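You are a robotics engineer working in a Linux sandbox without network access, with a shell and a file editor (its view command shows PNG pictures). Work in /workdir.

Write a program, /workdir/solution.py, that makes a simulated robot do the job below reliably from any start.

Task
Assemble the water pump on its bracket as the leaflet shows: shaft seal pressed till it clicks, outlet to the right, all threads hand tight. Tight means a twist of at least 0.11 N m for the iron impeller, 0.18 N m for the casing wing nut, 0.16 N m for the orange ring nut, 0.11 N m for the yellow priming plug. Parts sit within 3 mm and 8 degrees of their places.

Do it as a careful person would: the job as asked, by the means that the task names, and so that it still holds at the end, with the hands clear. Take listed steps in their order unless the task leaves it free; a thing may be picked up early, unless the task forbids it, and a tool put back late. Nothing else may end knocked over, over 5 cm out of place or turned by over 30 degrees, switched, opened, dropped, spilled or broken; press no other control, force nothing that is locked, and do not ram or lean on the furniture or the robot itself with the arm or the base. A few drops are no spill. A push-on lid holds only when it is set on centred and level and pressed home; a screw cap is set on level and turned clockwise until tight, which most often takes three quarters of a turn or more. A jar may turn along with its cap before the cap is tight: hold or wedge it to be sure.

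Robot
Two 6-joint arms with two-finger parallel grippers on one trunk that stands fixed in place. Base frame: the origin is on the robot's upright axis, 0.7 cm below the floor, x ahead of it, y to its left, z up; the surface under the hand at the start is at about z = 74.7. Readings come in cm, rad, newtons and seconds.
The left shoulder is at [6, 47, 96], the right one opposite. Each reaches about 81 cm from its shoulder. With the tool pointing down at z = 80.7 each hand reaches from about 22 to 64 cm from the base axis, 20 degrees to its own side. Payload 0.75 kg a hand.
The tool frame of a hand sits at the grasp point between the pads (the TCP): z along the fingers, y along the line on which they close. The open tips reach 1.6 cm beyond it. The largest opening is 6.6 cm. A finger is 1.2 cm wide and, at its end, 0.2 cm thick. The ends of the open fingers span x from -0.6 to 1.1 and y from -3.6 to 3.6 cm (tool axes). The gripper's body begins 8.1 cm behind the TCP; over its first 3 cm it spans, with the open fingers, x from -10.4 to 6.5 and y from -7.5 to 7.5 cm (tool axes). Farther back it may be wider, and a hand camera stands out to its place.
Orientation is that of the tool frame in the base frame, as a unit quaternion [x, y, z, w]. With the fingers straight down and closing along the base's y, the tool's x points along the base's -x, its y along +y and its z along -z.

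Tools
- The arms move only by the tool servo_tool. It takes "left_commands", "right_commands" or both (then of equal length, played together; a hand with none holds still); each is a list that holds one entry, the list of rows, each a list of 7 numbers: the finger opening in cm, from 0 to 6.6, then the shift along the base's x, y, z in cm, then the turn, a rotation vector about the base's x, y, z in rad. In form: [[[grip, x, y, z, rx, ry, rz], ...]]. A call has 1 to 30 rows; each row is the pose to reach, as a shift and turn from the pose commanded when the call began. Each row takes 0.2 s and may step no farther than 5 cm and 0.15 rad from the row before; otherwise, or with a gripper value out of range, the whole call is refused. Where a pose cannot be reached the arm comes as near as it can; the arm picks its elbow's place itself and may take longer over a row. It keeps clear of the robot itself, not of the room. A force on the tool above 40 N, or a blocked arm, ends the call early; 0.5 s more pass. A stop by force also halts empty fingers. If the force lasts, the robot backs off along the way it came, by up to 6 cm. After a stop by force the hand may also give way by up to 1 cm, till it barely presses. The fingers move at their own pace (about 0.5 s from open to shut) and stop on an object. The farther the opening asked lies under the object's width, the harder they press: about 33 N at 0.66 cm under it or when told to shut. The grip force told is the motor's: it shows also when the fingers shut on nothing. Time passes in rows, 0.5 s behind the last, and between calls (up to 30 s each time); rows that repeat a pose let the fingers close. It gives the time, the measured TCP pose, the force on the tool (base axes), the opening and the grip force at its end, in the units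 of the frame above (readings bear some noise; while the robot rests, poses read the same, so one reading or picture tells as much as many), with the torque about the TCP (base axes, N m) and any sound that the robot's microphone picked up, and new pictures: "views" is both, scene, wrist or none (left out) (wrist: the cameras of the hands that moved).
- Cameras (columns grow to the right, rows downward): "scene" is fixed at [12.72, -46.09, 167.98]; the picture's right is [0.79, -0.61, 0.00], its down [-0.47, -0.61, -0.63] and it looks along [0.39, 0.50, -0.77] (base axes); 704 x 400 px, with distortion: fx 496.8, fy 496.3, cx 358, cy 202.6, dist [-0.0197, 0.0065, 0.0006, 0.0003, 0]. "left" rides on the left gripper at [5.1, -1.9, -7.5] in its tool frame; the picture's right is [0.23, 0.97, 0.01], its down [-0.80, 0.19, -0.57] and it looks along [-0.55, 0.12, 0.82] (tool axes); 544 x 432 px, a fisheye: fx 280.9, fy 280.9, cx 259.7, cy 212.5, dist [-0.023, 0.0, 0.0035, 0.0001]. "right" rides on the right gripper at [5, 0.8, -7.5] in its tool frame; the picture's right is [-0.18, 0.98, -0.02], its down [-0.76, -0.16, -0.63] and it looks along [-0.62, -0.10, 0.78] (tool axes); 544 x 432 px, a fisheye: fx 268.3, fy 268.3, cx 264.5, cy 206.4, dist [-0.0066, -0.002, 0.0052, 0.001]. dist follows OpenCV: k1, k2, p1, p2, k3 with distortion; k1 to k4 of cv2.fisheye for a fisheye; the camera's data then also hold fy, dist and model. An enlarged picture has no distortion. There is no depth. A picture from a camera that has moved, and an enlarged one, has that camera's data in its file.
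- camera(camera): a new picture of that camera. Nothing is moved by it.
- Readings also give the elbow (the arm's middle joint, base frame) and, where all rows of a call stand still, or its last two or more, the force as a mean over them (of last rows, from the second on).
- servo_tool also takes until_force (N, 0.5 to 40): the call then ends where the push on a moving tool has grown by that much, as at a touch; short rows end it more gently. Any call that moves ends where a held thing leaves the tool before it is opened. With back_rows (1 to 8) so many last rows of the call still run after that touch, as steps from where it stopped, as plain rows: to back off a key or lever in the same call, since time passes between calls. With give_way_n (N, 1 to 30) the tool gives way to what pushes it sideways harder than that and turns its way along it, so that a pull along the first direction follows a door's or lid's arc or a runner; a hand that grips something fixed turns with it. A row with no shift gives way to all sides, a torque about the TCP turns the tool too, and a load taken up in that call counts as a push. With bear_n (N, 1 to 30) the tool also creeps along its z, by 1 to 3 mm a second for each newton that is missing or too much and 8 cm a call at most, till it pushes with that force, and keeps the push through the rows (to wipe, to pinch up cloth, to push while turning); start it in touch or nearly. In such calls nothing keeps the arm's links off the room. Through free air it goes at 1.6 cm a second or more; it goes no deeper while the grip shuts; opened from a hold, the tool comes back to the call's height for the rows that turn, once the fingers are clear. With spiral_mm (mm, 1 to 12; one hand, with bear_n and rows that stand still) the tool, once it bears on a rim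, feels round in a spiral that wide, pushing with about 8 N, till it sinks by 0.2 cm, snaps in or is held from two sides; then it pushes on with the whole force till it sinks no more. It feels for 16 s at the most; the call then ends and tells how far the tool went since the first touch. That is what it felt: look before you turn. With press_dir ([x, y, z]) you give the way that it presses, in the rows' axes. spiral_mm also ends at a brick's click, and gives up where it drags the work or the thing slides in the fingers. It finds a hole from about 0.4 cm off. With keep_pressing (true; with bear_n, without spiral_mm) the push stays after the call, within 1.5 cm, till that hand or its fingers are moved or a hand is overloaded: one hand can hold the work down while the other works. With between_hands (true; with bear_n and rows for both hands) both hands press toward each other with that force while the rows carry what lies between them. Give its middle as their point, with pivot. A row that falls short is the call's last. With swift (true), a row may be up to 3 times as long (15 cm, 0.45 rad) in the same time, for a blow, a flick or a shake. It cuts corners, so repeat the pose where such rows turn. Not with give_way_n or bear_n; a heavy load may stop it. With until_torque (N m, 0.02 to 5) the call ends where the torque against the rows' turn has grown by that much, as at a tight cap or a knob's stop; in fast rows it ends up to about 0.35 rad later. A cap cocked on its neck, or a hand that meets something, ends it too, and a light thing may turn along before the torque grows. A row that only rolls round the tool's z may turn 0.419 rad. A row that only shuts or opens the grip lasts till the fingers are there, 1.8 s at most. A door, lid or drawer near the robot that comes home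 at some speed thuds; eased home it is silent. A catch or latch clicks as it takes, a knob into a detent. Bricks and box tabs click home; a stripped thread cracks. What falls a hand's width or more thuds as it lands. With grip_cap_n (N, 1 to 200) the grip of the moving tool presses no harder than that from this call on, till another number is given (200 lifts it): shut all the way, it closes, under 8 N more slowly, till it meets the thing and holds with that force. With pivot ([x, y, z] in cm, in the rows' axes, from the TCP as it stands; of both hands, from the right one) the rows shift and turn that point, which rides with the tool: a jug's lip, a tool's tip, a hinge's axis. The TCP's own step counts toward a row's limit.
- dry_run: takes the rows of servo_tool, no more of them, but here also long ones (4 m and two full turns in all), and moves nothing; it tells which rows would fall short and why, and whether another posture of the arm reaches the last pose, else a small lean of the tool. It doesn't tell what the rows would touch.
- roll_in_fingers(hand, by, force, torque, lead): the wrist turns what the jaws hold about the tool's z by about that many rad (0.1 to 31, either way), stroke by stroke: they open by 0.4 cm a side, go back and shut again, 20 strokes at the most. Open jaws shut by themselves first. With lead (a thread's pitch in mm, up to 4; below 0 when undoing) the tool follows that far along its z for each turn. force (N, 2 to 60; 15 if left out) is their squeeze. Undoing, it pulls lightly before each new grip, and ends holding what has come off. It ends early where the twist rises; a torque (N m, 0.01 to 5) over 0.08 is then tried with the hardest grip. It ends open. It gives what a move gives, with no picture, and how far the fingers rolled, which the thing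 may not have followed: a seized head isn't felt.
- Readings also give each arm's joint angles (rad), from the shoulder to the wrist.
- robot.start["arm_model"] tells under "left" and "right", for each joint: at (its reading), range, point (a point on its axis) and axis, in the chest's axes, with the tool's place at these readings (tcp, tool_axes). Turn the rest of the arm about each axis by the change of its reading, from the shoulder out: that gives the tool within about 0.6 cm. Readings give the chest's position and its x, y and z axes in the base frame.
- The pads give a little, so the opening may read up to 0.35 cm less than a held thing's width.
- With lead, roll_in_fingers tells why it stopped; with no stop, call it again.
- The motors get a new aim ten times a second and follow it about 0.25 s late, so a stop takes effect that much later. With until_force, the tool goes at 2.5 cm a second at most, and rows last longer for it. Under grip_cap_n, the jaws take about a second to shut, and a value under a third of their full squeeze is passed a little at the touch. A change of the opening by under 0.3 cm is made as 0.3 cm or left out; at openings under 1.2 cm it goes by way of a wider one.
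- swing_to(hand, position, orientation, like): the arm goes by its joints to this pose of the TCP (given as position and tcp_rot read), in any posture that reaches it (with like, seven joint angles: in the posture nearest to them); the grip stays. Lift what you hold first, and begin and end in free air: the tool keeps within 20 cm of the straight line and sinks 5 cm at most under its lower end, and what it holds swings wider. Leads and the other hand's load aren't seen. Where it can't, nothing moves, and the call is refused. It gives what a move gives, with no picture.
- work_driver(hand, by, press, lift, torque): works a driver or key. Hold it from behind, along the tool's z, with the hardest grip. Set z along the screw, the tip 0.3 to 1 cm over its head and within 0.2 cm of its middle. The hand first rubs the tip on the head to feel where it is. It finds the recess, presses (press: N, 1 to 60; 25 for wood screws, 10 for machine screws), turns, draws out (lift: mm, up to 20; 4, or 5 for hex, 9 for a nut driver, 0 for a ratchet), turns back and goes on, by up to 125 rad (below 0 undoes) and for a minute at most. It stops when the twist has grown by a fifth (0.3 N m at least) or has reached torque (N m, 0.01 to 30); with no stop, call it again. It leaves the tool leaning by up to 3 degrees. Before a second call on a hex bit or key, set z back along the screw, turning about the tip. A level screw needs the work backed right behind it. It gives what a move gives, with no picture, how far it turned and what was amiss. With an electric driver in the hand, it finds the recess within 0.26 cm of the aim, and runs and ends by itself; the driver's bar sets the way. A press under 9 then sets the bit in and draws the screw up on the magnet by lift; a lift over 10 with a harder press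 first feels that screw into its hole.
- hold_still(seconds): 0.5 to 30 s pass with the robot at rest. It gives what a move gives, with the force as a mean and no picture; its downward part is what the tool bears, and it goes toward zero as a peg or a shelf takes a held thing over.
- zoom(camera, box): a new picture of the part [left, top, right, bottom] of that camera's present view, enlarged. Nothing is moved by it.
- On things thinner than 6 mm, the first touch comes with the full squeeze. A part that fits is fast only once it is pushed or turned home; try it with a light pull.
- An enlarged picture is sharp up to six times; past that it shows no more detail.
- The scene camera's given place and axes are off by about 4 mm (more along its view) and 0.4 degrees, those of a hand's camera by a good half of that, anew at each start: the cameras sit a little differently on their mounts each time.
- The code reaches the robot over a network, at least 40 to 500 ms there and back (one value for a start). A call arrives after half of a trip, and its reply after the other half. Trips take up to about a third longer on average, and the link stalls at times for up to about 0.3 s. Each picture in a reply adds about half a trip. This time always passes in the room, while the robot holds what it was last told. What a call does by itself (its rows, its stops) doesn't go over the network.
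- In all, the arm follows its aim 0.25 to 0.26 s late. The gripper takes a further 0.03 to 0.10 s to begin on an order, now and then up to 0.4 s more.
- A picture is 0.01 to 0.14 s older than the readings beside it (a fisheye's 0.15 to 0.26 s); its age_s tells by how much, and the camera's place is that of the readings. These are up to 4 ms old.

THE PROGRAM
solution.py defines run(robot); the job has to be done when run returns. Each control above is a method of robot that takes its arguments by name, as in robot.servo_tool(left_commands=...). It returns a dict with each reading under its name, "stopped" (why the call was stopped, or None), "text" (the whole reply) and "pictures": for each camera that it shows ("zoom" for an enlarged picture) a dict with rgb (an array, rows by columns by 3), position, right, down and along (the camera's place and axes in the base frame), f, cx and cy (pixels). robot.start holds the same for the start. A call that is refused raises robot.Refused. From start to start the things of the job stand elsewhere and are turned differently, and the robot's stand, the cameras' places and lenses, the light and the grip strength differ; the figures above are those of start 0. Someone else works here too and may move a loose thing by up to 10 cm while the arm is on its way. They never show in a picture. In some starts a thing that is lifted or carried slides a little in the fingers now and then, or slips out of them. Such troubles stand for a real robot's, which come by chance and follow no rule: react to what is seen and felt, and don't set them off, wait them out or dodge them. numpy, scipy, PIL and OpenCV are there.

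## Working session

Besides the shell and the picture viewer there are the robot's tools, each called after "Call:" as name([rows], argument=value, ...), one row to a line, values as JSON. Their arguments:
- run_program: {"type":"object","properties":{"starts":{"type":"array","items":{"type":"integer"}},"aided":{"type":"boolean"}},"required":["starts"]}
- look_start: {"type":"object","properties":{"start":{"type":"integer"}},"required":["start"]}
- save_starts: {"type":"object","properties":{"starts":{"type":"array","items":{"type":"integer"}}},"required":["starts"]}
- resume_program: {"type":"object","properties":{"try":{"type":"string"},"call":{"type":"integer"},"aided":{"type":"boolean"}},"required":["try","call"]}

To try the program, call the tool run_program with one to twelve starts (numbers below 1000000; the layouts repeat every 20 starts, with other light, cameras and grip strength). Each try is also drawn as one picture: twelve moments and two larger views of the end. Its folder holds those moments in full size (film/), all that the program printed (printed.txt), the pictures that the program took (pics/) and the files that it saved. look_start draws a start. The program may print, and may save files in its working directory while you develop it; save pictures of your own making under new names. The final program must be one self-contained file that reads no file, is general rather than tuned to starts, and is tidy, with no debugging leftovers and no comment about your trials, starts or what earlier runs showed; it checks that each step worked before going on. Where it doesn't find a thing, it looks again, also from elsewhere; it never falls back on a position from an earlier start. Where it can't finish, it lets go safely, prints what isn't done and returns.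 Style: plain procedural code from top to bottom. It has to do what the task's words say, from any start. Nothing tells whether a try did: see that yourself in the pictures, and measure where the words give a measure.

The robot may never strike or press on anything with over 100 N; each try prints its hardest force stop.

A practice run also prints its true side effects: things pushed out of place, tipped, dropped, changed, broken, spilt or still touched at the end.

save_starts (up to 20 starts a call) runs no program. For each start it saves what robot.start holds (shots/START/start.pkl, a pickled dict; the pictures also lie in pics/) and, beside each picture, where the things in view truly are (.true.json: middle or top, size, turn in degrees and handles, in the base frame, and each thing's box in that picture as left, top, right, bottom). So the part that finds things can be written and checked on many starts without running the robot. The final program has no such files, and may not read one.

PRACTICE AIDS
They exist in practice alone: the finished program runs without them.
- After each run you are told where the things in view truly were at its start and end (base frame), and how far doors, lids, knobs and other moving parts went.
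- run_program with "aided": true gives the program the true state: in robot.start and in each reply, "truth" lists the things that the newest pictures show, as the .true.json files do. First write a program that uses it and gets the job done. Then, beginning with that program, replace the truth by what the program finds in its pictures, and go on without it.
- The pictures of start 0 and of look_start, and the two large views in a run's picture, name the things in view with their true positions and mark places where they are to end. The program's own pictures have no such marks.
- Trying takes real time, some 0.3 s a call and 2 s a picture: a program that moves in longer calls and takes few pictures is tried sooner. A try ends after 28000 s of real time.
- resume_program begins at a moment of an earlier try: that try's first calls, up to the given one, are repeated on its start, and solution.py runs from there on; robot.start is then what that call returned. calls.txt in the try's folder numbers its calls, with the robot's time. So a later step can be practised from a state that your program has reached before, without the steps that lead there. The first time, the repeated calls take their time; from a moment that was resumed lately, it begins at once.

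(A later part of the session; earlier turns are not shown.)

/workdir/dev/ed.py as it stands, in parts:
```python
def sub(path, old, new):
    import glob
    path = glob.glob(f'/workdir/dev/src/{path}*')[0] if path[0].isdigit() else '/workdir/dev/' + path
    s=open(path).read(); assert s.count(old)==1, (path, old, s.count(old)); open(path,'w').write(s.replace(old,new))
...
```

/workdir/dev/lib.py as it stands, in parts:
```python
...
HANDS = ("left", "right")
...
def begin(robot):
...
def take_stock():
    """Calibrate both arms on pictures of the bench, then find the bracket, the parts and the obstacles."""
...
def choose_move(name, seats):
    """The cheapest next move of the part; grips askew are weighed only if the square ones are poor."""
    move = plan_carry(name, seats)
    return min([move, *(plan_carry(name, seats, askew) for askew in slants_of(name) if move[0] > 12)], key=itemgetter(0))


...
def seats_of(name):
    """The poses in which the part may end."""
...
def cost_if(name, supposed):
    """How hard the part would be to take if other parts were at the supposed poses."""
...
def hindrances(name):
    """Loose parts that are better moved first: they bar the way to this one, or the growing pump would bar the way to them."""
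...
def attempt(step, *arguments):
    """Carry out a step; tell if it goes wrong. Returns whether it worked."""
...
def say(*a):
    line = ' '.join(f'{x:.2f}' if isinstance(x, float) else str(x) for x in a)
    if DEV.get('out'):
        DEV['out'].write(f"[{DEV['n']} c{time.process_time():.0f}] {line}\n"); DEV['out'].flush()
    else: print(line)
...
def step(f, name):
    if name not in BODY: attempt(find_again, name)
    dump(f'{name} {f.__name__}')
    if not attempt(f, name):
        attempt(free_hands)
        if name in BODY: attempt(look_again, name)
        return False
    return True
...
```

```bash
cd /workdir/dev && ls && wc -l src/*.py && cat src/60_job.py
```

```text
__pycache__
b
ba.py
build.sh
calls.py
cam.py
devtail.py
e1.py
e10.py
e11.py
e12.py
e13.py
e14.py
e2.py
e3.py
e4.py
e5.py
e6.py
e7.py
e8.py
e9.py
ed.py
final_candidate.py
fiterr.py
fiterr2.py
kin.py
lg
lib.py
m.png
m2.png
m3.png
mont.py
o0
o1
offline.py
p1.py
p2.py
p3.py
p4.py
par
sfm.py
sh.py
src
src_026
src_028
src_029
src_035
src_036
strip.py
t.py
t1.py
t2.py
t3.py
t4.py
t5.py
t6.py
t7.py
t8.py
t9.py
t_base.py
t_blk.py
t_br.py
t_cal.py
t_cal2.py
t_col.py
t_col2.py
t_col3.py
t_cov.py
t_det.py
t_f2.py
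t_fing.py
t_gap.py
t_gk.py
t_hull.py
t_ins.py
t_ins2.py
t_lift.py
t_low.py
t_med.py
t_miss.py
t_nr.py
t_p1.py
t_p2.py
t_p3.py
t_p4.py
t_plan.py
t_rank.py
t_rg.py
t_seal.py
t_servo.py
t_servo2.py
t_servo3.py
t_show.py
t_st.py
t_tq.py
t_tq2.py
t_tr.py
t_trim.py
t_vis.py
t_vis2.py
t_yaw.py
t_yaw2.py
trims.npy
tune.py
   261 src/10_geometry.py
   140 src/14_solids.py
    57 src/15_shapes.py
   272 src/20_motion.py
   155 src/25_fit.py
   162 src/30_calib.py
   210 src/35_find.py
   146 src/38_search.py
   188 src/40_plan.py
   263 src/45_handle.py
   114 src/50_screw.py
   247 src/60_job.py
  2215 total


# ---------------------------------------------------------------- the job

# A seat's height over the flange; and over that seat, where the part meets its guide, the highest at which it is down,
# and how far it is lowered.
Seat = namedtuple("Seat", "height entry down lowest")
SEATS = {"seal": Seat(0, 2.5, 0.6, 0.25), "shim": Seat(1.16, 1.34, 0.85, 0), "impeller": Seat(1.4, 1.14, 0.85, 0),
         "gasket": Seat(0, 4.5, 1.2, 0.9), "diffuser": Seat(0, 2.8, 0.2, -0.2), "neck ring": Seat(3.2, 1.77, 2.05, 1.72),
         "casing": Seat(0.3, 5.7, 0.3, -0.2), "wing nut": Seat(4.6, 1.4, 1.15, 0.7), "washer": Seat(4.7, 0.33, 0.43, 0.23),
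         "plug": Seat(3.72, 1.13, 0.68, 0), "valve": Seat(6.31, 0.72, 0.3, -0.2), "hose tail": Seat(7.33, 1.25, 0.3, -0.2),
         "ring nut": Seat(5.96, 4.03, 0.98, 0)}
PATIENCE = 7200    # s after which no new step is begun
NO_SEATS = np.zeros((0, 4, 4))
CENTRED = {"gasket": 0.13, "neck ring": 0.22, "washer": 0.28}    # parts that are let go unguided: how far off centre they may lie


def seats_of(name):
    """The poses in which the part may end."""
    kind = kind_of(name)
    place = UP * SEATS[kind].height + (PORT * [1, 1, 0] if kind in ("washer", "plug") else 0)
    if kind == "wing nut":
        place = carry_points(spin(2, STUD_ANGLES[int(name[-1]) - 1]), place + [STUD_CIRCLE, 0, 0])
    return BODY["bracket"]["pose"] @ frame(np.outer([0] if kind == "casing" else ALL_ROUND, UP), place * ROOM["size"])


def on_guide(name, reach=0.3):
    """Whether the part stands upright over its seat, as low as it gets by itself; deep on a thread it cannot be otherwise."""
    kind, pose = BODY[name]["kind"], BODY[name]["pose"]
    *aside, height = (pose - seats_of(name)[0])[:3, 3]
    leeway = np.clip(SEATS[kind].down - height, 0, 0.3) * (kind in TIGHT)
    return norm(aside) < reach + leeway and -0.5 < height < SEATS[kind].down + 0.1 and tilt_of(pose) < 0.25 + leeway


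def in_place(name):
    """Whether the part, as it was last seen, sits level in its seat."""
    pose, seat = BODY[name]["pose"], seats_of(name)[0]
    *aside, height = (pose - seat)[:3, 3]
    return (norm(aside) < CENTRED.get(name, 0.25) and height < 0.3 and tilt_of(pose) < 0.025 + 0.1 * (name != "gasket")
            and (name != "casing" or abs(wrapped(yaw_of(pose) - yaw_of(seat))) < 0.1))


def carry(name, seats=NO_SEATS):
    """Take the part to one of the seats and return the hand that holds it there, or else set it down on an empty place."""
    cost, hand, grip, width, goal = choose_move(name, seats)
    if cost > 55:
        raise Setback(f"no grip reaches the {name}")
    PAST["grips"].append((name, BODY[name]["pose"] @ grip))
    if name == "gasket" and distance_to("impeller", BODY["impeller"]["pose"], skin_of(name, BODY[name]["pose"])).min() < 1.3:
        PAST["eased"].add("impeller")
    take(hand, name, grip, width)
    PAST["places"].pop(name, None)
    if any(np.allclose(goal, seat) for seat in seats):
        PAST["grips"].append((name, goal @ grip))
        LINK["heard"] = ""
        if name == "gasket":
            lay_gasket(hand, goal)
        else:
            insert(hand, name, goal)
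        return hand
    set_down(hand, goal)
    look_again(name)
    return None


def confirm(hand, name, seat):
    """Draw the hand back and see whether the part sits in its place."""
    body = BODY[name]
    rise(hand, max(depth_of(body, tool_pose(hand)) + 2.5, 0.5))
    if name in ("gasket", "neck ring"):
        squeeze(hand, 3 if name == "gasket" else FULL_OPEN)
        body["pose"] = seat
    if not sight(hand, name, 0.4, True):
        raise Setback(f"the {name} is not seen in its place")
    say('SEATED', name, (twist_between(seat, body['pose']) * [57, 57, 0, 10, 10, 10]).round(1), near_truth(body))
    return in_place(name)


def mount(name):
    """Take the part one move further: to a stop on the bench, or into its place, made fast and seen to sit there."""
    body, seat = BODY[name], seats_of(name)[0]
    kind = body["kind"]
    fallen = PAST["places"].get(name, seat[:3, 3])[2] > seat[2, 3] + 5
    there = on_guide(name) if kind in TIGHT else on_guide(name, 0.7) if kind == "gasket" else in_place(name)
    if there and not fallen and (kind != "seal" or clicked()):
        hand = min(HANDS, key=lambda hand: norm((tool_pose(hand) - seat)[:3, 3]))
    elif not (hand := carry(name, seats_of(name))):
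        return
    elif kind == "seal":
        press_home(hand)
    elif kind == "wing nut":
        let_go(hand)
        confirm(hand, name, seat)
    if kind in TIGHT:
        hand = screw_home(hand, name, seat)
        PAST["eased"].update(("wing nut 1", "wing nut 2") * (name == "wing nut 3"))
    elif body["hand"]:
        let_go(hand)
    for _ in range(8):
        if confirm(hand, name, seat) or kind in TIGHT:
            place = body["pose"] if kind == "washer" else seat
            body.update(mounted=True, pose=frame(UP * yaw_of(body["pose"] if kind in WINGED else seat), place[:3, 3]))
            return
        if kind != "gasket" or not on_guide(name, 0.7):
            break
        hand = nudge_gasket(seat)
    raise Setback(f"the {name} does not sit in its place")


def tighten_again(name):
    """Go over a thread that later work may have eased."""
    PAST["eased"].remove(name)
    BODY[name]["mounted"] = False
    mount(name)


def cost_if(name, supposed):
    """How hard the part would be to take if other parts were at the supposed poses."""
    actual = {other: BODY[other] for other in supposed if other in BODY and other != name}
    BODY.update({other: dict(body, pose=supposed[other]) for other, body in actual.items()})
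    cost = cost_to_take(name)
    BODY.update(actual)
    return cost


def hindrances(name):
    """Loose parts that are better moved first: they bar the way to this one, or the growing pump would bar the way to them."""
    def near(other):
        return [part for part in left_over()[1:] if part in BODY and norm((BODY[part]["pose"] - BODY[other]["pose"])[:3, 3]) < 20]

    seats, cost = seats_of(name), cost_if(name, {})
    found = [other for other in near(name) if cost > 15 and cost_if(name, {other: np.eye(4)}) + cost_if(other, {}) < cost - 8]
    if name == "seal" or name == "casing" and np.allclose(choose_move(name, seats)[-1], seats[0]):
        inner = {part: seats_of(part)[0] for part in ORDER[:ORDER.index("casing")]}
        pump = {part: seats_of(part)[0] for part in ORDER[:ORDER.index("washer")] + ["hose tail"]}
        for other in [other for other in near("bracket") if ORDER.index(other) > ORDER.index("casing")]:
            now, later = cost_if(other, {}), cost_if(other, pump)
            if 12 < now < later + 1.5 or now < later - 2 and (name == "casing" or now < cost_if(other, inner) - 1.5):
                found.append(other)
    return found


def look_again(name):
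    """Forget the part unless a close look finds it where it is thought to be."""
    PAST["places"][name] = BODY[name]["pose"][:3, 3]
    inspect(name, BODY.pop(name)["pose"], 2)


def find_again(name):
    """Look for a lost part from all sides of the place where it last was, and then all over the bench."""
    pump = BODY["bracket"]["pose"][:3, 3]
    point = np.r_[PAST["places"].get(name, pump)[:2], ROOM["bench"] + 2]
    views = [snapshot(look_at(point, 7, wish=np.array([np.cos(angle), np.sin(angle), 1.8])))
             for angle in len(PAST["mistakes"]) + ALL_ROUND[::4]]
    if name in PAST["places"] and (search_bench([name], views, point)
                                   or norm(point - pump) < 12 and search(name, views, places_on_pump(name, views), True)):
        return
    for hand in HANDS:
        park(hand)
    views += survey("left") + survey("right")
    if not (search_bench([name], views) or search(name, views, places_on_pump(name, views), True)):
        # it may have been taken for another small part
        small = [other for other in left_over() if other in BODY and radius_of(kind_of(other)) < 2]
        PAST["places"].update({other: BODY.pop(other)["pose"][:3, 3] for other in small})
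        search_bench([name, *small], views)
    if name not in BODY:
        raise Setback(f"the {name} is not to be seen")
    ROOM["edges"] = raised_edges(views)
    map_obstacles()


def lay_down(hand, name):
    """Lift the held part off the pump and put it on the bench."""
    held = BODY[name]["held"]
    BODY[name]["pose"] = tool_pose(hand) @ held
    if not rise(hand, SEATS[kind_of(name)].entry + 1):
        places = resting_poses(name)
        tools = places @ inv(held)
        set_down(hand, places[np.argmin(strain(hand, tools) + tools[:, 2, 2] + 3 * crowding(tools, gap_of(hand), name) ** 2)])


def free_hands():
    """Put down what is held, unless it is on its thread, and draw both hands up."""
    for name, body in BODY.items():
        if body["hand"] and not shut_on_nothing(body["hand"]) and not (body["kind"] in TIGHT and on_guide(name)):
            attempt(lay_down, body["hand"], name)
    for hand in HANDS:
        if load_of(hand) or tool_pose(hand)[2, 3] < ROOM["bench"] + 20:
            let_go(hand)
            rise(hand, 4)


def check_washer():
    """The washer lies loose until the plug is through it: unless the plug may hide it, see that it is still in its place."""
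    if "plug" in BODY and norm((BODY["plug"]["pose"] - seats_of("plug")[0])[:3, 3]) > 1.0:
        look_again("washer")
        if "washer" in BODY:
            BODY["washer"]["mounted"] = on_guide("washer", 0.38)


def attempt(step, *arguments):
    """Carry out a step; tell if it goes wrong. Returns whether it worked."""
    try:
        step(*arguments)
    except Exception as trouble:
        say('SETBACK', trouble, '' if isinstance(trouble, Setback) else 'Error ' + traceback.format_exc())
        print(f"Setback at {LINK['readings']['t']:.0f} s: {trouble}")
        return False
    return True


def assemble():
    """Mount the parts in the leaflet's order; after a setback, look where things are and try anew."""
    tries = dict.fromkeys(ORDER, 0)
    while (due := left_over()) and tries[due[0]] < 16 and LINK["readings"]["t"] < PATIENCE:
        name, step = due[0], mount
        if PAST["eased"] and name in ("diffuser", "washer"):
            name, step = min(PAST["eased"]), tighten_again
        elif missing := [other for other in due if other not in BODY and (other == name or not tries[other])]:
            name, step = missing[0], find_again
        elif movable := [other for other in hindrances(name) if tries[other] < 3]:
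            name, step = movable[0], carry
        tries[name] += 1
        dump(f'{name} {step.__name__}')
        worked = attempt(step, name)
        if not worked:
            attempt(free_hands)
            if name in BODY:
                attempt(look_again, name)
        if name == due[0] == "plug" and (step is find_again or not worked):
            attempt(check_washer)


def left_over():
    return [name for name in ORDER if not BODY.get(name, {}).get("mounted")]


def run(robot):
    begin(robot)
    try:
        if any(attempt(take_stock) for _ in range(3)):
            assemble()
    finally:
        attempt(free_hands)
        for hand in HANDS:
            attempt(park, hand)
        print("Not mounted: " + ", ".join(left_over()) if left_over() else "The pump is assembled.")
```

```bash
cd /workdir/dev && cat src/40_plan.py && cat b build.sh e14.py devtail.py
```

```text
# ---------------------------------------------------------------- choosing grips

ALL_ROUND = np.arange(24) * np.pi / 12


def pinch(height, width, depth, floor, directions=range(0, 180, 15), price=0.0, aside=0.0, tipped=0.0, along=0.0):
    """A way to hold a part: at that height and width, that deep between the fingers, which stay above the floor."""
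    directions = np.radians(np.r_[directions, np.add(directions, 180)])
    return dict(height=height, width=width, depth=depth, floor=floor, directions=directions, price=price,
                aside=aside, tipped=tipped, along=along)


PINCHES = {
    "seal": [pinch(0.83, 2.45, 0.4, 0.28)],
    "shim": [pinch(0.1, 2.23, 0.1, -0.01)],
    "impeller": [pinch(2.05, 1.92, 0.45, 1.48)],
    "gasket": [pinch(0.15, 0.6, 0.15, -0.01, aside=side) for side in (4.9, -4.9)],
    "diffuser": [pinch(4.2, 3.04, 0.6, 3.4)],
    "neck ring": [*[pinch(0.32, 0.64, 0.22, 0.06, aside=side) for side in (1.92, -1.92)],
                  pinch(0.32, 4.4, 0.22, 0.06, price=25.0)],
    "casing": [pinch(5.7, 4.0, 0.8, 4.5)],
    "wing nut": [pinch(0.6, 1.2, 0.3, 0.15, [-20, -10, 0, 10, 20]),
                 *[pinch(0.6, 1.25, 0.3, 0.25, [-20, 20], 1.5, tipped=angle) for angle in (0.17, -0.17)],
                 pinch(1.05, 2.85, 0.55, 0.2, [90], 0.5), pinch(1.05, 2.8, 0.55, 0.2, [80, 100, 110], 1.0),
                 *[pinch(1.05, 2.85, 0.55, 0.3, [80, 100], 2.0, tipped=angle) for angle in (0.14, -0.14)]],
    "washer": [pinch(0.125, 2.2, 0.125, -0.01)],
    "plug": [pinch(2.25, 0.5, 0.5, 1.6, [0]), pinch(2.5, 0.5, 0.3, 1.6, [0], 1.0), pinch(2.25, 0.75, 0.5, 1.6, [-10, 10], 1.5),
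             pinch(2.2, 2.18, 0.5, 1.6, [90], 1.0), pinch(2.2, 2.18, 0.5, 1.6, [80, 100], 1.5),
             pinch(1.28, 2.25, 0.4, -1, price=2.0),
             *[pinch(1.43, 2.85 + abs(angle), depth, -1, [0, 90], 3.0 + 5 * abs(angle), tipped=side * QUARTER + angle)
               for side in (1, -1) for angle, depth in ((0, 0.3), (0.33, 0), (-0.33, 0), (0.43, -0.3), (-0.43, -0.3))]],
    "valve": [pinch(1.7, 1.58, 0.45, 1.15)],
    "hose tail": [pinch(3.2, 2.4, 0.8, 0.6)],
    "ring nut": [pinch(1.1, 5.16, 0.6, 0.3)],
}
# more holds on a wing nut: by one wing, for one that lies on its side, and aslant the wings, which is steady only on the stud
CARRYING_PINCHES = [pinch(1.2, 0.25, 0.35, 0.75, [0], along=1.15), pinch(1.2, 0.25, 0.35, 0.75, [0], 1.5, along=-1.15),
                    pinch(1.0, 2.8, 0.35, 0.2, [77, 103], 2.0), pinch(0.98, 2.85, 0.2, 0.2, [82, 90, 98], 2.5),
                    *[pinch(0.74, 1.5, 0.4, -1, [0], 4.0, tipped=side * 1.42) for side in (1, -1)]]
TURNING_PINCHES = [pinch(1.05, width, 0.55, 0.2, [direction], 2.0 + 5 * abs(angle), tipped=angle)
                   for direction, width in ((120, 2.6), (130, 2.25), (140, 1.7)) for angle in (0, 0.17, -0.17)]


@cache
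def grips_of(kind, turning=False):
    """Tool poses in the part's own frame, the widths that they hold, and how poor they are."""
    size, found = ROOM["size"], []
    for way in PINCHES[kind] + (TURNING_PINCHES if turning else CARRYING_PINCHES) * (kind == "wing nut"):
        direction, lean = combinations(way["directions"], np.r_[-3.1:-1.25:0.2, -1.2:1.25:0.1, 1.3:3.2:0.2])
        sine = abs(np.sin(lean))
        too_low = np.maximum(way["depth"] * np.maximum(np.cos(lean), 0) + 0.5 * sine - way["height"] + way["floor"], 0)
        to_corner = np.minimum(too_low / (sine + 1e-6), 1.3 * sine)
        spot = TIP + np.c_[to_corner * np.sign(lean), np.full(len(lean), way["aside"] * size),
                           too_low - to_corner * sine - way["depth"]]
        tools = (spin(2, direction) @ frame(shift=np.array([way["along"], 0, way["height"]]) * size) @ spin(0, way["tipped"])
                 @ spin(1, np.pi - lean) @ frame(shift=-spot))
        points = gripper_points(way["width"] * size + 0.2)
        fits = distance_to(kind, np.eye(4), carry_points(tools, points[points[:, 2] > -4][::2])).min(1) > -0.02
        found.append((tools[fits], np.full(fits.sum(), way["width"] * size), way["price"] + 6 * (to_corner * sine)[fits]))
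    return [np.concatenate(column) for column in zip(*found)]


def grip_costs(hand, kind, pose, lift=1.5):
    """For each grip on the part at that pose, how awkward it is there and that much higher, the things around it aside."""
    tools, widths = pose @ grips_of(kind)[0], grips_of(kind)[1]
    lowest = skin_of(kind, pose)[:, 2].min()
    tips = carry_points(tools, [TIP])[:, 0, 2] - (abs(tools[:, 2, 0]) + (widths + 0.5) * abs(tools[:, 2, 1])) / 2
    corners = np.vstack([piece["corners"].reshape(-1, 3) for piece in SHAPES["gripper"]])
    fine = ((tools[:, 2, 2] < -0.3) & (abs(tools[:, 2, 1]) < 0.45) & (tips > lowest - 0.17)
            & (carry_points(tools, corners)[..., 2].min(1) > np.clip(lowest, ROOM["bench"], ROOM["bench"] + 1) + 0.5))
    costs = np.full(len(tools), np.inf)
    costs[fine] = (np.maximum(strain(hand, tools[fine]), strain(hand, shifted(tools[fine], lift * UP)))
                   + 1.5 * np.arccos(-tools[fine, 2, 2].clip(-1)) ** 2 + 12 * tools[fine, 2, 1] ** 2)
    if kind == "casing":
        over = overreach(hand, tools)
        costs += np.where(over < 3, 0.5 * over ** 2, 1.5 * over if lift < 2 else np.inf)
    return costs


def overreach(hand, tools):
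    """By how much the arm is stretched farther than is good for lifting the heavy casing."""
    reach = norm(tools[..., :2, 3] - ARM[hand]["shoulder"][:2], axis=-1)
    return np.maximum(0.435 * reach + 0.565 * norm(wrist_offset(hand, tools), axis=-1) - 58.7, 0)


def free_spots(name):
    """The best empty places on the bench that both hands reach."""
    spots = np.column_stack(combinations(np.arange(29, 43, 1.5), np.arange(-15, 15.1, 1.5), [ROOM["bench"] + 1]))
    stretch = np.max([norm(spots[:, :2] - ARM[hand]["shoulder"][:2], axis=1) for hand in HANDS], axis=0)
    merit = np.minimum(room_at(spots, name, 14) - radius_of(kind_of(name)), 7) - 0.2 * norm(spots[:, :2] - [34, 0], axis=1)
    return spots[np.argsort(3 * np.maximum(stretch - 65, 0) * (name == "casing") - merit)[:40]] - UP


def resting_poses(name):
    """Poses in which the part can be set down on an empty place, to be taken anew; from a small tilt it rights itself."""
    kind, pose = BODY[name]["kind"], BODY[name]["pose"]
    aslant, upside_down = (1.1, 2.3) if kind == "plug" else (0.55, 1.9)
    lies = [np.eye(4)]
    if tilt_of(pose) > 0.8:
        lies += [frame(shift=-middle_of(kind, pose)) @ pose, spin(0, aslant), spin(0, -aslant)]
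    if tilt_of(pose) > upside_down:
        lies += [spin(0, 1.7), spin(0, -1.7)]
    turns = np.concatenate([frame(np.outer(ALL_ROUND[::2], UP), -UP * skin_of(kind, lie)[:, 2].min()) @ lie for lie in lies])
    poses = frame(shift=free_spots(name)) @ turns[:, None]
    room = np.array([room_at(skin_of(kind, places)[:, ::3], name, 0.8).min(1) for places in poses])
    return poses[np.arange(len(poses)), room.argmax(1)][room.max(1) > room.max() - 0.3]


def staleness(name, tools):
    """For each tool pose, how like it is to those with which the part has been tried before."""
    return sum(np.maximum(1 - norm((tools - tried) * [0.9, 0.9, 0.9, 0.2], axis=(1, 2)), 0)
               for other, tried in PAST["grips"] if other == name)


def slants_of(name):
    """A part that lies awkwardly may be gripped askew by these angles, so that the fingers turn it into line."""
    return (0.25, -0.25, 0.55, -0.55) if tilt_of(BODY[name]["pose"]) > 0.3 or kind_of(name) in WINGED else ()


def taking_costs(name, askew):
    """The pose into which the fingers would turn the part, and the cost of each grip on it for each hand."""
    kind, lying = BODY[name]["kind"], BODY[name]["pose"]
    pose = turned(lying, middle_of(kind, lying), askew)
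    tools, widths, prices = grips_of(kind)
    prices = prices + 3 * staleness(name, pose @ tools) + abs(askew) * (15 + 30 * (widths > 2) * (kind == "wing nut"))
    return pose, np.array([grip_costs(hand, kind, pose) for hand in HANDS]) + prices


def cramping(name):
    """A function that tells what it costs if the hand lacks room, or its camera sight, with the part at a pose in a grip."""
    tools, widths, _ = grips_of(kind_of(name))
    known = {}

    def cramped(pose, grip):
        tool = pose @ tools[grip]
        key = (np.round(tool, 2) + 0.0).tobytes(), widths[grip]
        if key not in known:
            known[key] = price_of(crowding(shifted(tool, np.outer([0, 1.2, 2.5], UP)), widths[grip] + [0, 0.8], name).max())
            if known[key] < 20:
                screens = standing(name) + gripper_solids(shifted(tool, UP / 2), widths[grip])[:2]
                seen = in_sight(skin_of(kind_of(name), pose)[::9] + UP / 2, carry_points(tool, [5, 0, -7.5]) + UP / 2, screens)
                known[key] += 6 * (1 - seen.mean()) ** 2
        return known[key]

    return cramped


def cost_to_take(name):
    cramped, least = cramping(name), 60.0
    for askew in (0, *slants_of(name)):
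        pose, costs = taking_costs(name, askew)
        least = min(least, cheapest(np.where(costs < least, costs, np.inf), lambda _, grip: cramped(pose, grip), 1000)[1])
    return least


def plan_carry(name, seats, askew=0.0):
    """The part's next move, to a seat or to a stop on the bench: its cost, the hand, the grip and its width, and the goal."""
    kind, cramped = BODY[name]["kind"], cramping(name)
    tools, widths, prices = grips_of(kind)
    goals = np.concatenate([seats, resting_poses(name)])
    clear_at = SEATS[kind].entry + 0.4 if kind == "neck ring" else 0.7 * SEATS[kind].down
    ends = np.concatenate([shifted(seats, clear_at * UP), goals[len(seats):]])
    pose, taking = taking_costs(name, askew)
    giving = np.array([[grip_costs(hand, kind, goal, SEATS[kind].entry + 0.7) for hand in HANDS] for goal in goals])
    for number, seat in enumerate(seats):
        giving[number] += staleness(name, seat @ tools)
    if kind == "wing nut":    # held other than by one wing, it tips over in the fingers when it meets the stud
        giving[:len(seats)] += 4.5 * (widths > 0.4)
    elif kind in TIGHT:
        giving[:len(seats)] += sum(np.minimum(np.roll(giving[:len(seats)], back, 0), 4) for back in (1, 2, 3, 4)) / 4
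    onward = np.zeros(len(goals))
    for stop in range(len(seats), len(goals)):
        cost = cheapest(giving[:len(seats)] + giving[stop] + prices,
                        lambda seat, _, grip: cramped(ends[seat], grip) + cramped(goals[stop], grip), 12)[1]
        onward[stop] = bool(len(seats)) * (3 + min(cost, 30)) + 0.3 * tilt_of(goals[stop]) ** 3
    index, cost = cheapest(giving + taking + onward[:, None, None], lambda goal, _, grip: (
        cramped(pose, grip) + (cramped(ends[goal], grip) if cramped(pose, grip) < 20 else 0)), 3000)
    if len(seats): say('plan', name, askew, index and (HANDS[index[1]], bool(index[0] < len(seats)), np.degrees(np.pi - tilt_of(np.array([pose, goals[index[0]]]) @ tools[index[2]])).round(), widths[index[2]].round(1)), cost)
    goal, side, grip = index or (0, 0, 0)
    return cost, HANDS[side], inv(BODY[name]["pose"]) @ pose @ tools[grip], widths[grip] + 2 * abs(askew), goals[goal]


def choose_move(name, seats):
    """The cheapest next move of the part; grips askew are weighed only if the square ones are poor."""
    move = plan_carry(name, seats)
    return min([move, *(plan_carry(name, seats, askew) for askew in slants_of(name) if move[0] > 12)], key=itemgetter(0))
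#!/bin/bash
/workdir/dev/build.sh dev/${1:-e1}.py
#!/bin/bash
# usage: build.sh [experiment file]  (no argument: final program)
cd /workdir
if [ -z "$1" ]; then python3 dev/strip.py > solution.py; else (echo 'import os; os.environ["OPENBLAS_NUM_THREADS"]="1"'; cat dev/src/*.py dev/devtail.py "$@") > solution.py; fi
(echo 'import os; os.environ["OPENBLAS_NUM_THREADS"]="1"'; cat dev/src/*.py dev/devtail.py dev/offline.py) > dev/lib.py
python3 -m py_compile solution.py
def experiment(robot):
    global PATIENCE
    PATIENCE = 5500
    _run(robot)


# ---------------------------------------------------------------- dev only
import pickle, time, traceback, sys, os, resource, copy
np.set_printoptions(precision=2, suppress=True, linewidth=170)
DEV = dict(n=0, t0=time.time(), log=None, truth={}, pics=0)
_command = command
def command(name, **arguments):
    reply = _command(name, **arguments)
    DEV['n'] += 1
    DEV['pics'] += len(reply.get('pictures') or {})
    if reply.get('truth'): DEV['truth'] = reply['truth']
    if DEV['log']:
        slim = {k: v for k, v in reply.items() if k != 'pictures'}
        slim['pictures'] = {c: {a: b for a, b in p.items() if a != 'rgb'} for c, p in (reply.get('pictures') or {}).items()}
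        pickle.dump((DEV['n'], name, arguments, slim), DEV['log']); DEV['log'].flush()
    return reply
def say(*a):
    line = ' '.join(f'{x:.2f}' if isinstance(x, float) else str(x) for x in a)
    if DEV.get('out'):
        DEV['out'].write(f"[{DEV['n']} c{time.process_time():.0f}] {line}\n"); DEV['out'].flush()
    else: print(line)
def pack(v):
    return dict({k: x for k, x in v.items() if k not in ('rgb', 'soft', 'energy', 'flat')}, jpg=cv2.imencode('.png', v['rgb'])[1])
_run = run
def run(robot):
    DEV['log'] = open('log.pkl', 'wb'); DEV['out'] = open('out.txt', 'w'); DEV['truth'] = robot.start.get('truth')
    pickle.dump(robot.start, DEV['log'])
    try:
        experiment(robot)
    except BaseException:
        say(traceback.format_exc()); print(traceback.format_exc()[-400:])
    print(f"real {time.time()-DEV['t0']:.0f} cpu {time.process_time():.0f} pics {DEV['pics']} mem {resource.getrusage(0).ru_maxrss//1024}")

def draw(v, solids, screens=(), col=(255, 0, 255), im=None, count=1200):
    im = v['rgb'].copy() if im is None else im
    for p in visible_edges(solids, v, screens, count)[1]: cv2.circle(im, tuple((p * 16).round().astype(int)), 10, col, -1, cv2.LINE_AA, 4)
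    return im
KINDS={'brass shim':'shim','cream diffuser':'diffuser','red neck ring':'neck ring','check valve':'valve','grey hose tail':'hose tail','green plug washer':'washer','shaft seal':'seal','iron impeller':'impeller','orange ring nut':'ring nut','large casing gasket':'gasket','blue pump casing':'casing','casing wing nut':'wing nut','yellow priming plug':'plug'}

_as_view = as_view
def as_view(camera, picture): return dict(_as_view(camera, picture), n=DEV['n'])
def slim(v): return {k: x for k, x in v.items() if k not in ('rgb', 'soft', 'energy', 'flat')}
def show(tag, view, solids, screens=()):
    if DEV['log']:
        with open('shows.pkl', 'ab') as f: pickle.dump((tag, slim(view), solids, screens, ROOM['size']), f)
def dump(tag):
    R = dict(ROOM, views=[slim(v) for v in ROOM.get('views', [])])
    pickle.dump((ARM, R, BODY, DEV['n']), open(f"state_{DEV['n']}.pkl", 'wb')); say('STATE', tag)
def restore(robot, path):
    A, R, B, DEV['n'] = pickle.load(open(path, 'rb')); ARM.update(A); ROOM.update(R); BODY.clear(); BODY.update(B); LINK.update(robot=robot, readings=robot.start, heard="")
def tail(r): return ' | '.join(l[:130] for l in r['text'].split('\n') if (l.startswith(('heard', 'stopped', 'note')) or ':' not in l[:24]) and 'joints allow' not in l)
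def true_of(word): return [(t['centre'], t.get('turn'), t.get('size')) for t in (DEV['truth'] or []) if word in t['name']]
def near_truth(body):
    T = [t for t in (DEV['truth'] or []) if KINDS.get(t['name']) == body['kind']]
    t = min(T, key=lambda t: norm(body['pose'][:3, 3] - t['centre']), default=None)
    return (t['centre'], t.get('yaw'), t.get('tilt')) if t else ''
def auto_restore(robot, pattern):
    import glob
    def miss(path):
        A = pickle.load(open(path, 'rb'))[0]
        return sum(norm(A[h]['aim'][:3, 3] - robot.start[h + '_position']) for h in HANDS)
    path = min((p for q in pattern.split() for p in glob.glob('/workdir/runs/' + q.replace(':', '_start').replace('=', '/state_') + '.pkl')), key=miss)
    restore(robot, path); say('restored', path)
def step(f, name):
    if name not in BODY: attempt(find_again, name)
    dump(f'{name} {f.__name__}')
    if not attempt(f, name):
        attempt(free_hands)
        if name in BODY: attempt(look_again, name)
        return False
    return True
def pic(tag, hand, point, r):
    show(tag, close_up(hand, point, r), [])
```

```bash
cd /workdir/dev && python3 - <<'E'
from ed import *
sub('60', '''            now, later = cost_if(other, {}), cost_if(other, pump)
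            if 12 < now < later + 1.5 or now < later - 2 and (name == "casing" or now < cost_if(other, inner) - 1.5):
''', '''            now = max(cost_if(other, {}), 2)
            if now < cost_if(other, pump) - 1 and (name == "casing" or now < cost_if(other, inner) - 1.5):
''')
E
cat > e15.py <<'E'
def experiment(robot):
    begin(robot); take_stock()
    say('hind seal', hindrances('seal'))
    for k in range(8):
        h = hindrances('casing')
        say('hind', h)
        if h: step(carry, h[0])
        elif not np.allclose(choose_move('casing', seats_of('casing'))[-1], seats_of('casing')[0]): step(mount, 'casing')
        else: break
    attempt(free_hands)
    for hand in HANDS: attempt(park, hand)
E
./b e15; cat src/20_motion.py
```

```text
# ---------------------------------------------------------------- motion

def joints_now(hand):
    return inverse(hand, read_pose(hand))


def joints_for(hand, pose):
    return inverse(hand, as_read(hand, pose))


def lag_of(joints):
    """How far friction keeps each moving joint behind its aim."""
    return np.array([0.0015, 0.75 * abs(sag_of(joints)[1]), 0.003, 0, 0, 0])


def sag_of(joints):
    """How far the arm's weight draws each joint past its aim."""
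    upper, lower = np.sin(joints[1] + ELBOW_CRANK), np.sin(joints[1] + joints[2])
    return np.array([0, 0.0165 * upper + 0.0095 * lower + 0.0008, 0.004 * lower, 0, 0, 0])


def play(hand, aims, grip=None, **options):
    """Command a run of aims, one a row, and a finger opening. Returns why the arm stopped short, if it did."""
    arm, aims = ARM[hand], np.reshape(aims, (-1, 4, 4))
    arm["grip"] = arm["grip"] if grip is None else float(np.clip(grip, 0, FULL_OPEN))
    for first in range(0, len(aims), 30):
        twists = twist_between(arm["aim"], aims[first:first + 30])
        rows = np.c_[np.full(len(twists), arm["grip"]), twists[:, 3:], twists[:, :3]].round(6).tolist()
        reply = command("servo_tool", **{hand + "_commands": [rows]}, **options)
        if reply["stopped"] or tail(reply): say('!!', tail(reply))
        if reply["stopped"] or "out of reach" in reply["text"]:
            arm.update(aim=read_pose(hand), slack=lag_of(joints_now(hand)))
            return reply["stopped"] or "out of reach"
        arm["aim"] = nudged(arm["aim"], twists[-1])
    return ""


def paced(poses, pace):
    """Thin a dense run of poses out to rows of at most that many cm, easing in and out."""
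    steps = twist_between(poses[:-1], poses[1:])
    cost = np.maximum(norm(steps[:, :3], axis=1) / min(0.13, 0.12 * pace), norm(steps[:, 3:], axis=1) / max(pace, 1.0))
    along = np.r_[0, np.cumsum(cost)]
    ease = min(0.4, along[-1] / 3)
    marks = np.linspace(ease, along[-1] - ease, int(np.ceil(along[-1] - 2 * ease)) + 1)
    return poses[np.r_[np.searchsorted(along, marks) if along[-1] > 0.5 else [], len(poses) - 1].astype(int)]


def follow(hand, stations, grip=None, pace=3.5, trust=0.8, **options):
    """Move the joints through the stations in spite of friction and sag; shift the believed aim by a share of what was missed."""
    arm, aims = ARM[hand], []
    stations = np.vstack([inverse(hand, arm["aim"]) - arm["slack"] + sag_of(joints_now(hand)), stations])
    path = np.vstack([np.linspace(a, b, 2 + int(abs(b - a).max() / 0.0012)) for a, b in zip(stations, stations[1:])])
    for joints, step in zip(path, np.diff(path, axis=0, prepend=path[:1])):
        arm["slack"] = np.clip(arm["slack"] + 10 * step, -lag_of(joints), lag_of(joints))
        aims.append(joints + arm["slack"] - sag_of(joints))
    stopped = play(hand, paced(forward(hand, aims), pace), grip, **options)
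    if not stopped:
        arm["aim"] = nudged(arm["aim"], trust * twist_between(forward(hand, path[-1]), read_pose(hand)))
    return stopped


def reckon_aim(hand):
    """Bring the believed aim nearer to the one that would hold the arm where it now is."""
    arm, joints = ARM[hand], joints_now(hand)
    arm["aim"] = nudged(arm["aim"], 0.6 * twist_between(arm["aim"], forward(hand, joints + arm["slack"] - sag_of(joints))))


def swing(hand, goal, grip=None, pace=3.5):
    """Go to a true pose by the joints."""
    return follow(hand, joints_for(hand, goal), grip, pace)


def trim(hand, goal, grip=None):
    """One short step that brings the finger tips to their place in the goal, sparing joints that would have to turn back."""
    arm, joints, tip = ARM[hand], joints_now(hand), frame(shift=TIP)
    weight = np.repeat([50.0, 300.0], 3)
    slopes = twist_between(forward(hand, joints) @ tip, forward(hand, joints + 1e-4 * np.eye(6)) @ tip) * weight / 1e-4
    miss = twist_between(tool_pose(hand) @ tip, goal @ tip) * weight
    effort = np.array([60.0, 40, 40, 20, 20, 10])
    for _ in range(2):
        step = np.linalg.solve(slopes @ slopes.T + np.diag(effort ** 2), slopes @ miss)
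        effort[step * arm["slack"] < 0] *= np.array([3, 20, 2, 1, 1, 1])[step * arm["slack"] < 0]
    step[4] = max(step[4], min(0.05 - joints[4], 0))    # the wrist must not get straight
    step *= min(1, 0.03 / (abs(step).max() + 1e-9))
    slack = np.clip(arm["slack"] + np.array([1, 10, 1, 0, 0, 0]) * step * (abs(step) > 0.0005), -lag_of(joints), lag_of(joints))
    aim = inverse(hand, arm["aim"]) + step + slack - arm["slack"]
    arm["slack"] = slack
    return play(hand, forward(hand, aim), grip)


def tip_miss(hand, goal):
    return carry_points(goal, TIP) - carry_points(tool_pose(hand), TIP)


def bearing(hand, force=0.0):
    """Whether the motors tell of an upward push on the tool that is more than friction and that force."""
    return LINK["readings"][hand + "_contact_force"][2] > 7.5 + force


def settle(hand, goal, tolerance=0.05, tries=6):
    for _ in range(tries):
        if norm(tip_miss(hand, goal) * [1, 1, 0.4]) < tolerance or bearing(hand, 9):
            break
        trim(hand, goal)


def sink(hand, goal, step=0.15, steer=1.0, patience=0.1):
    """Go down in short steps, slower while off centre, to the goal or onto something. Returns the height left."""
    refused = 0.0
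    for _ in range(70):
        miss = tip_miss(hand, goal)
        if miss[2] > -0.04 or refused > (patience if bearing(hand) else 2.0):
            break
        down = min(-miss[2], np.clip(1.7 * step - 1.2 * steer * norm(miss[:2]), step / 4, step))
        if trim(hand, shifted(goal, miss * [steer - 1, steer - 1, -1] - down * UP)):
            break
        refused = max(0.0, refused + 0.8 * down - (tip_miss(hand, goal)[2] - miss[2]))
    return -tip_miss(hand, goal)[2]


# ---------------------------------------------------------------- keeping clear

def strain(hand, tools):
    """How awkward the tool pose(s) are for the arm; infinite where it cannot get there."""
    _, shoulder, elbow, twist, pitch, roll = np.moveaxis(inverse(hand, tools) - ARM[hand]["offsets"], -1, 0)
    values = np.stack([norm(wrist_offset(hand, tools), axis=-1), shoulder, elbow, abs(twist), pitch, pitch, abs(roll)], -1)
    easy, utmost = np.array([[55.5, 1.0, 2.5, 1.4, 0.65, 1.7, 2.2], [59.55, 1.21, 2.9, 2.6, 0.1, 2.1, 2.85]])
    shares = np.maximum((values - easy) / (utmost - easy), 0)
    return np.where(shares.max(-1) < 1, shares ** 2 @ [2.3, 3, 2, 2, 3.8, 2, 2] + 0.03 * abs(roll), np.inf)


@cache
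def feelers(kind):
    """Points on a finger or on the gripper's body, densest at the finger's end."""
    points = np.vstack([piece_edges(SHAPES[kind][0], UP)[0], solid(kind)["skin"]])
    spacing = 0.3 * 2.0 ** np.digitize(-points[:, 2:], [1.2, 4.7]) if kind == "finger" else np.full((len(points), 1), 1.8)
    return points[np.unique(np.c_[np.round(points / spacing), spacing], axis=0, return_index=True)[1]]


def gripper_points(gaps):
    fingers = [finger for gap in np.ravel(gaps) for finger in gripper_solids(np.eye(4), gap)[:2]]
    return np.vstack([*(carry_points(pose, feelers(kind)) for kind, pose in fingers), feelers("gripper")])


def room_at(points, without=None, most=3.0):
    """Distance of each point from the nearest thing or the robot's own platform, the bench aside."""
    room = np.minimum(ROOM["obstacles"].query(points, distance_upper_bound=most)[0],
                      np.max(points[..., ::2] - PLATFORM, axis=-1).clip(max=most))
    for kind, pose in standing(without):
        near = norm(points - middle_of(kind, pose), axis=-1) < 0.6 * norm(solid(kind)["high"] - solid(kind)["low"]) + most
        if near.any():
            room[near] = np.minimum(room[near], distance_to(kind, pose, points[near]))
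    return room


def crowding(tools, gaps, without=None, margin=0.3, load=None):
    """For each tool pose, 0 where the gripper has all the room it wants at the opening(s) and 1 where it touches something."""
    if len(tools) > 200:
        return np.concatenate([crowding(some, gaps, without, margin, load) for some in np.array_split(tools, 8)])
    own = gripper_points(gaps)
    if load:
        own = np.vstack([own, skin_of(load["kind"], load["held"])[::3]])
    points = carry_points(tools, own)
    prongs = carry_points(inv(tools), np.vstack([carry_points(pose, PRONGS[kind] * ROOM["size"])
                                                 for kind, pose in standing(without) if kind in PRONGS]))
    rooms = [(own, np.minimum(room_at(points, without), points[..., 2] - ROOM["bench"] + 0.3)),
             *((prongs, distance_to(*piece, prongs) - 0.25) for piece in gripper_solids(np.eye(4), np.max(gaps)))]
    return np.max([np.max(1 - room / np.minimum(margin + 0.12 * norm(spots - TIP, axis=-1), 2.5), axis=-1, initial=0.0)
                   for spots, room in rooms], axis=0)


def price_of(crowded):
    return 2 * crowded ** 2 + 60 * max(crowded - 0.8, 0)


def cheapest(costs, surcharge, patience=150):
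    """Index and total of the cheapest choice, reckoning the surcharge only for those that may still win."""
    best = None, np.inf
    for flat in np.argsort(costs, axis=None)[:patience]:
        index = np.unravel_index(flat, costs.shape)
        if costs[index] >= best[1] - 0.1:
            break
        best = min(best, (index, costs[index] + surcharge(*index)), key=itemgetter(1))
    return best


def raised(hand, tool, height):
    """The tool pose lifted by that much, and drawn in as far as the arm needs."""
    wrist = wrist_offset(hand, tool) + height * UP
    return shifted(tool, height * UP - unit(wrist * [1, 1, 0]) * max(0, norm(wrist) - 59.6))


def rise(hand, height, grip=None, pace=1.0):
    return follow(hand, [joints_for(hand, raised(hand, tool_pose(hand), share * height)) for share in (0.3, 0.6, 1)], grip, pace)


def travel(hand, goal, grip=None):
    """Go up, over and down to the goal, as low as the things on the way allow, and gently where it gets narrow."""
    park(OTHER[hand])
    if folded(hand):
        park(hand)
    start, load, opening, best = tool_pose(hand), load_of(hand), max(gap_of(hand), grip or 0), (np.inf, None)
    shaft = np.array([raised(hand, goal, height) for height in np.arange(0, 7, 0.7)])
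    narrow = np.flatnonzero(crowding(shaft[:-1], gap_of(hand) if grip is None else grip, margin=0.9, load=load) > 0.45)
    end = shaft[narrow[-1] + 1] if len(narrow) else goal
    hanging = -UP * DROOP * bool(load and load["kind"] == "gasket")
    for height in (0, 5, 9, 13, 17, 22, 28):
        lifts = [max(ROOM["bench"] + height - pose[2, 3], least) for pose, least in ((start, 0), (end, 1))]
        stations = joints_for(hand, np.array([start, raised(hand, start, lifts[0] / 2), raised(hand, start, lifts[0]),
                                              raised(hand, end, lifts[1]), raised(hand, end, lifts[1] / 2), end]))
        way = shifted(paced(forward(hand, np.linspace(stations[2], stations[3], 200) + ARM[hand]["offsets"]), 2.0), hanging)
        best = min(best, (crowding(way, opening, margin=2.5, load=load).max(), stations), key=itemgetter(0))
        if best[0] < 0.2 or norm(twist_between(start, end) * [10, 10, 6, 1, 1, 0]) < 1.5:
            break
    stopped = follow(hand, best[1][1:], grip, 2.5 if load else 3.5)
    if "left the tool" in stopped and not shut_on_nothing(hand):    # a soft part that is held lightly can seem lost
        travel(hand, goal, grip)
    elif stopped:
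        raise Setback(f"the {hand} arm has not got to its goal: {stopped}")
    elif len(narrow):
        sink(hand, goal, 0.7)
        say('narrow', narrow, tip_miss(hand, goal) * 10)


def folded(hand):
    """Whether the elbow or the wrist has bent over to the wrong side."""
    angles = LINK["readings"][hand + "_joint angles"]
    return angles[3] < ELBOW_CRANK + 0.05 or angles[5] < 0


def park(hand):
    """Take the hand up and out of the way, and right the arm if it has folded over."""
    goal, start = leaning(ARM[hand]["shoulder"] + [24, 0, 6], 0.0, 0.1), LINK["robot"].start
    if norm(tool_pose(hand)[:3, 3] - goal[:3, 3]) > 8:
        lifted = raised(hand, tool_pose(hand), max(0, goal[2, 3] - 6 - tool_pose(hand)[2, 3]))
        follow(hand, joints_for(hand, np.array([lifted, goal])))
    if folded(hand):
        command("swing_to", hand=hand, position=goal[:3, 3].tolist(), orientation=list(start[hand + "_tcp_rot"]),
                like=[0, *start[hand + "_joint angles"][1:6], 0])
        ARM[hand].update(aim=read_pose(hand), slack=np.zeros(6))


def viewpoint(point, distance, hands=HANDS, wish=None):
    """A hand and its pose for a free look at the point, from about the direction that is wished for."""
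    direction, lean = combinations(np.arange(0, 2 * np.pi, np.pi / 12), np.arange(-0.45, 0.8, 0.15))
    ray = unit(np.array([-0.3, 0, 1]))
    tools = np.array([leaning(point, direction, lean) @ frame(shift=-ARM[hand]["mount"][:3, 3] - distance * ray)
                      for hand in hands])
    sides = -tools[0, :, :3, :3] @ ray
    costs = np.array([strain(hand, own) + 0.01 * norm(tool_pose(hand)[:3, 3] - point) for hand, own in zip(hands, tools)])
    costs += 4 * abs(sides[:, 2] - 0.85) if wish is None else 6 * norm(sides - unit(wish), axis=1)
    screens = [(kind, pose) for kind, pose in standing() if norm(middle_of(kind, pose)[:2] - point[:2]) > 2]

    def surcharge(side, number):
        line = point + np.outer(np.arange(2, distance, 0.7), sides[number])
        hidden = np.sum(ROOM["obstacles"].query(line)[0] < 1.2) + 4 * (not in_sight(point[None], line[-1], screens)[0])
        return min(hidden, 4) + price_of(crowding(tools[side, number], FULL_OPEN, margin=2.5))

    index, cost = cheapest(costs, surcharge)
    if cost > 20:
        raise Setback("no hand can look there")
    return hands[index[0]], tools[index]


def look_at(point, radius, hands=HANDS, wish=None):
    """Take a hand's camera to where it sees that far round the point. Returns the hand."""
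    hand, tool = viewpoint(point, 15 + radius, hands, wish)
    travel(hand, tool, FULL_OPEN)
    command("hold_still", seconds=0.5)
    return hand
```

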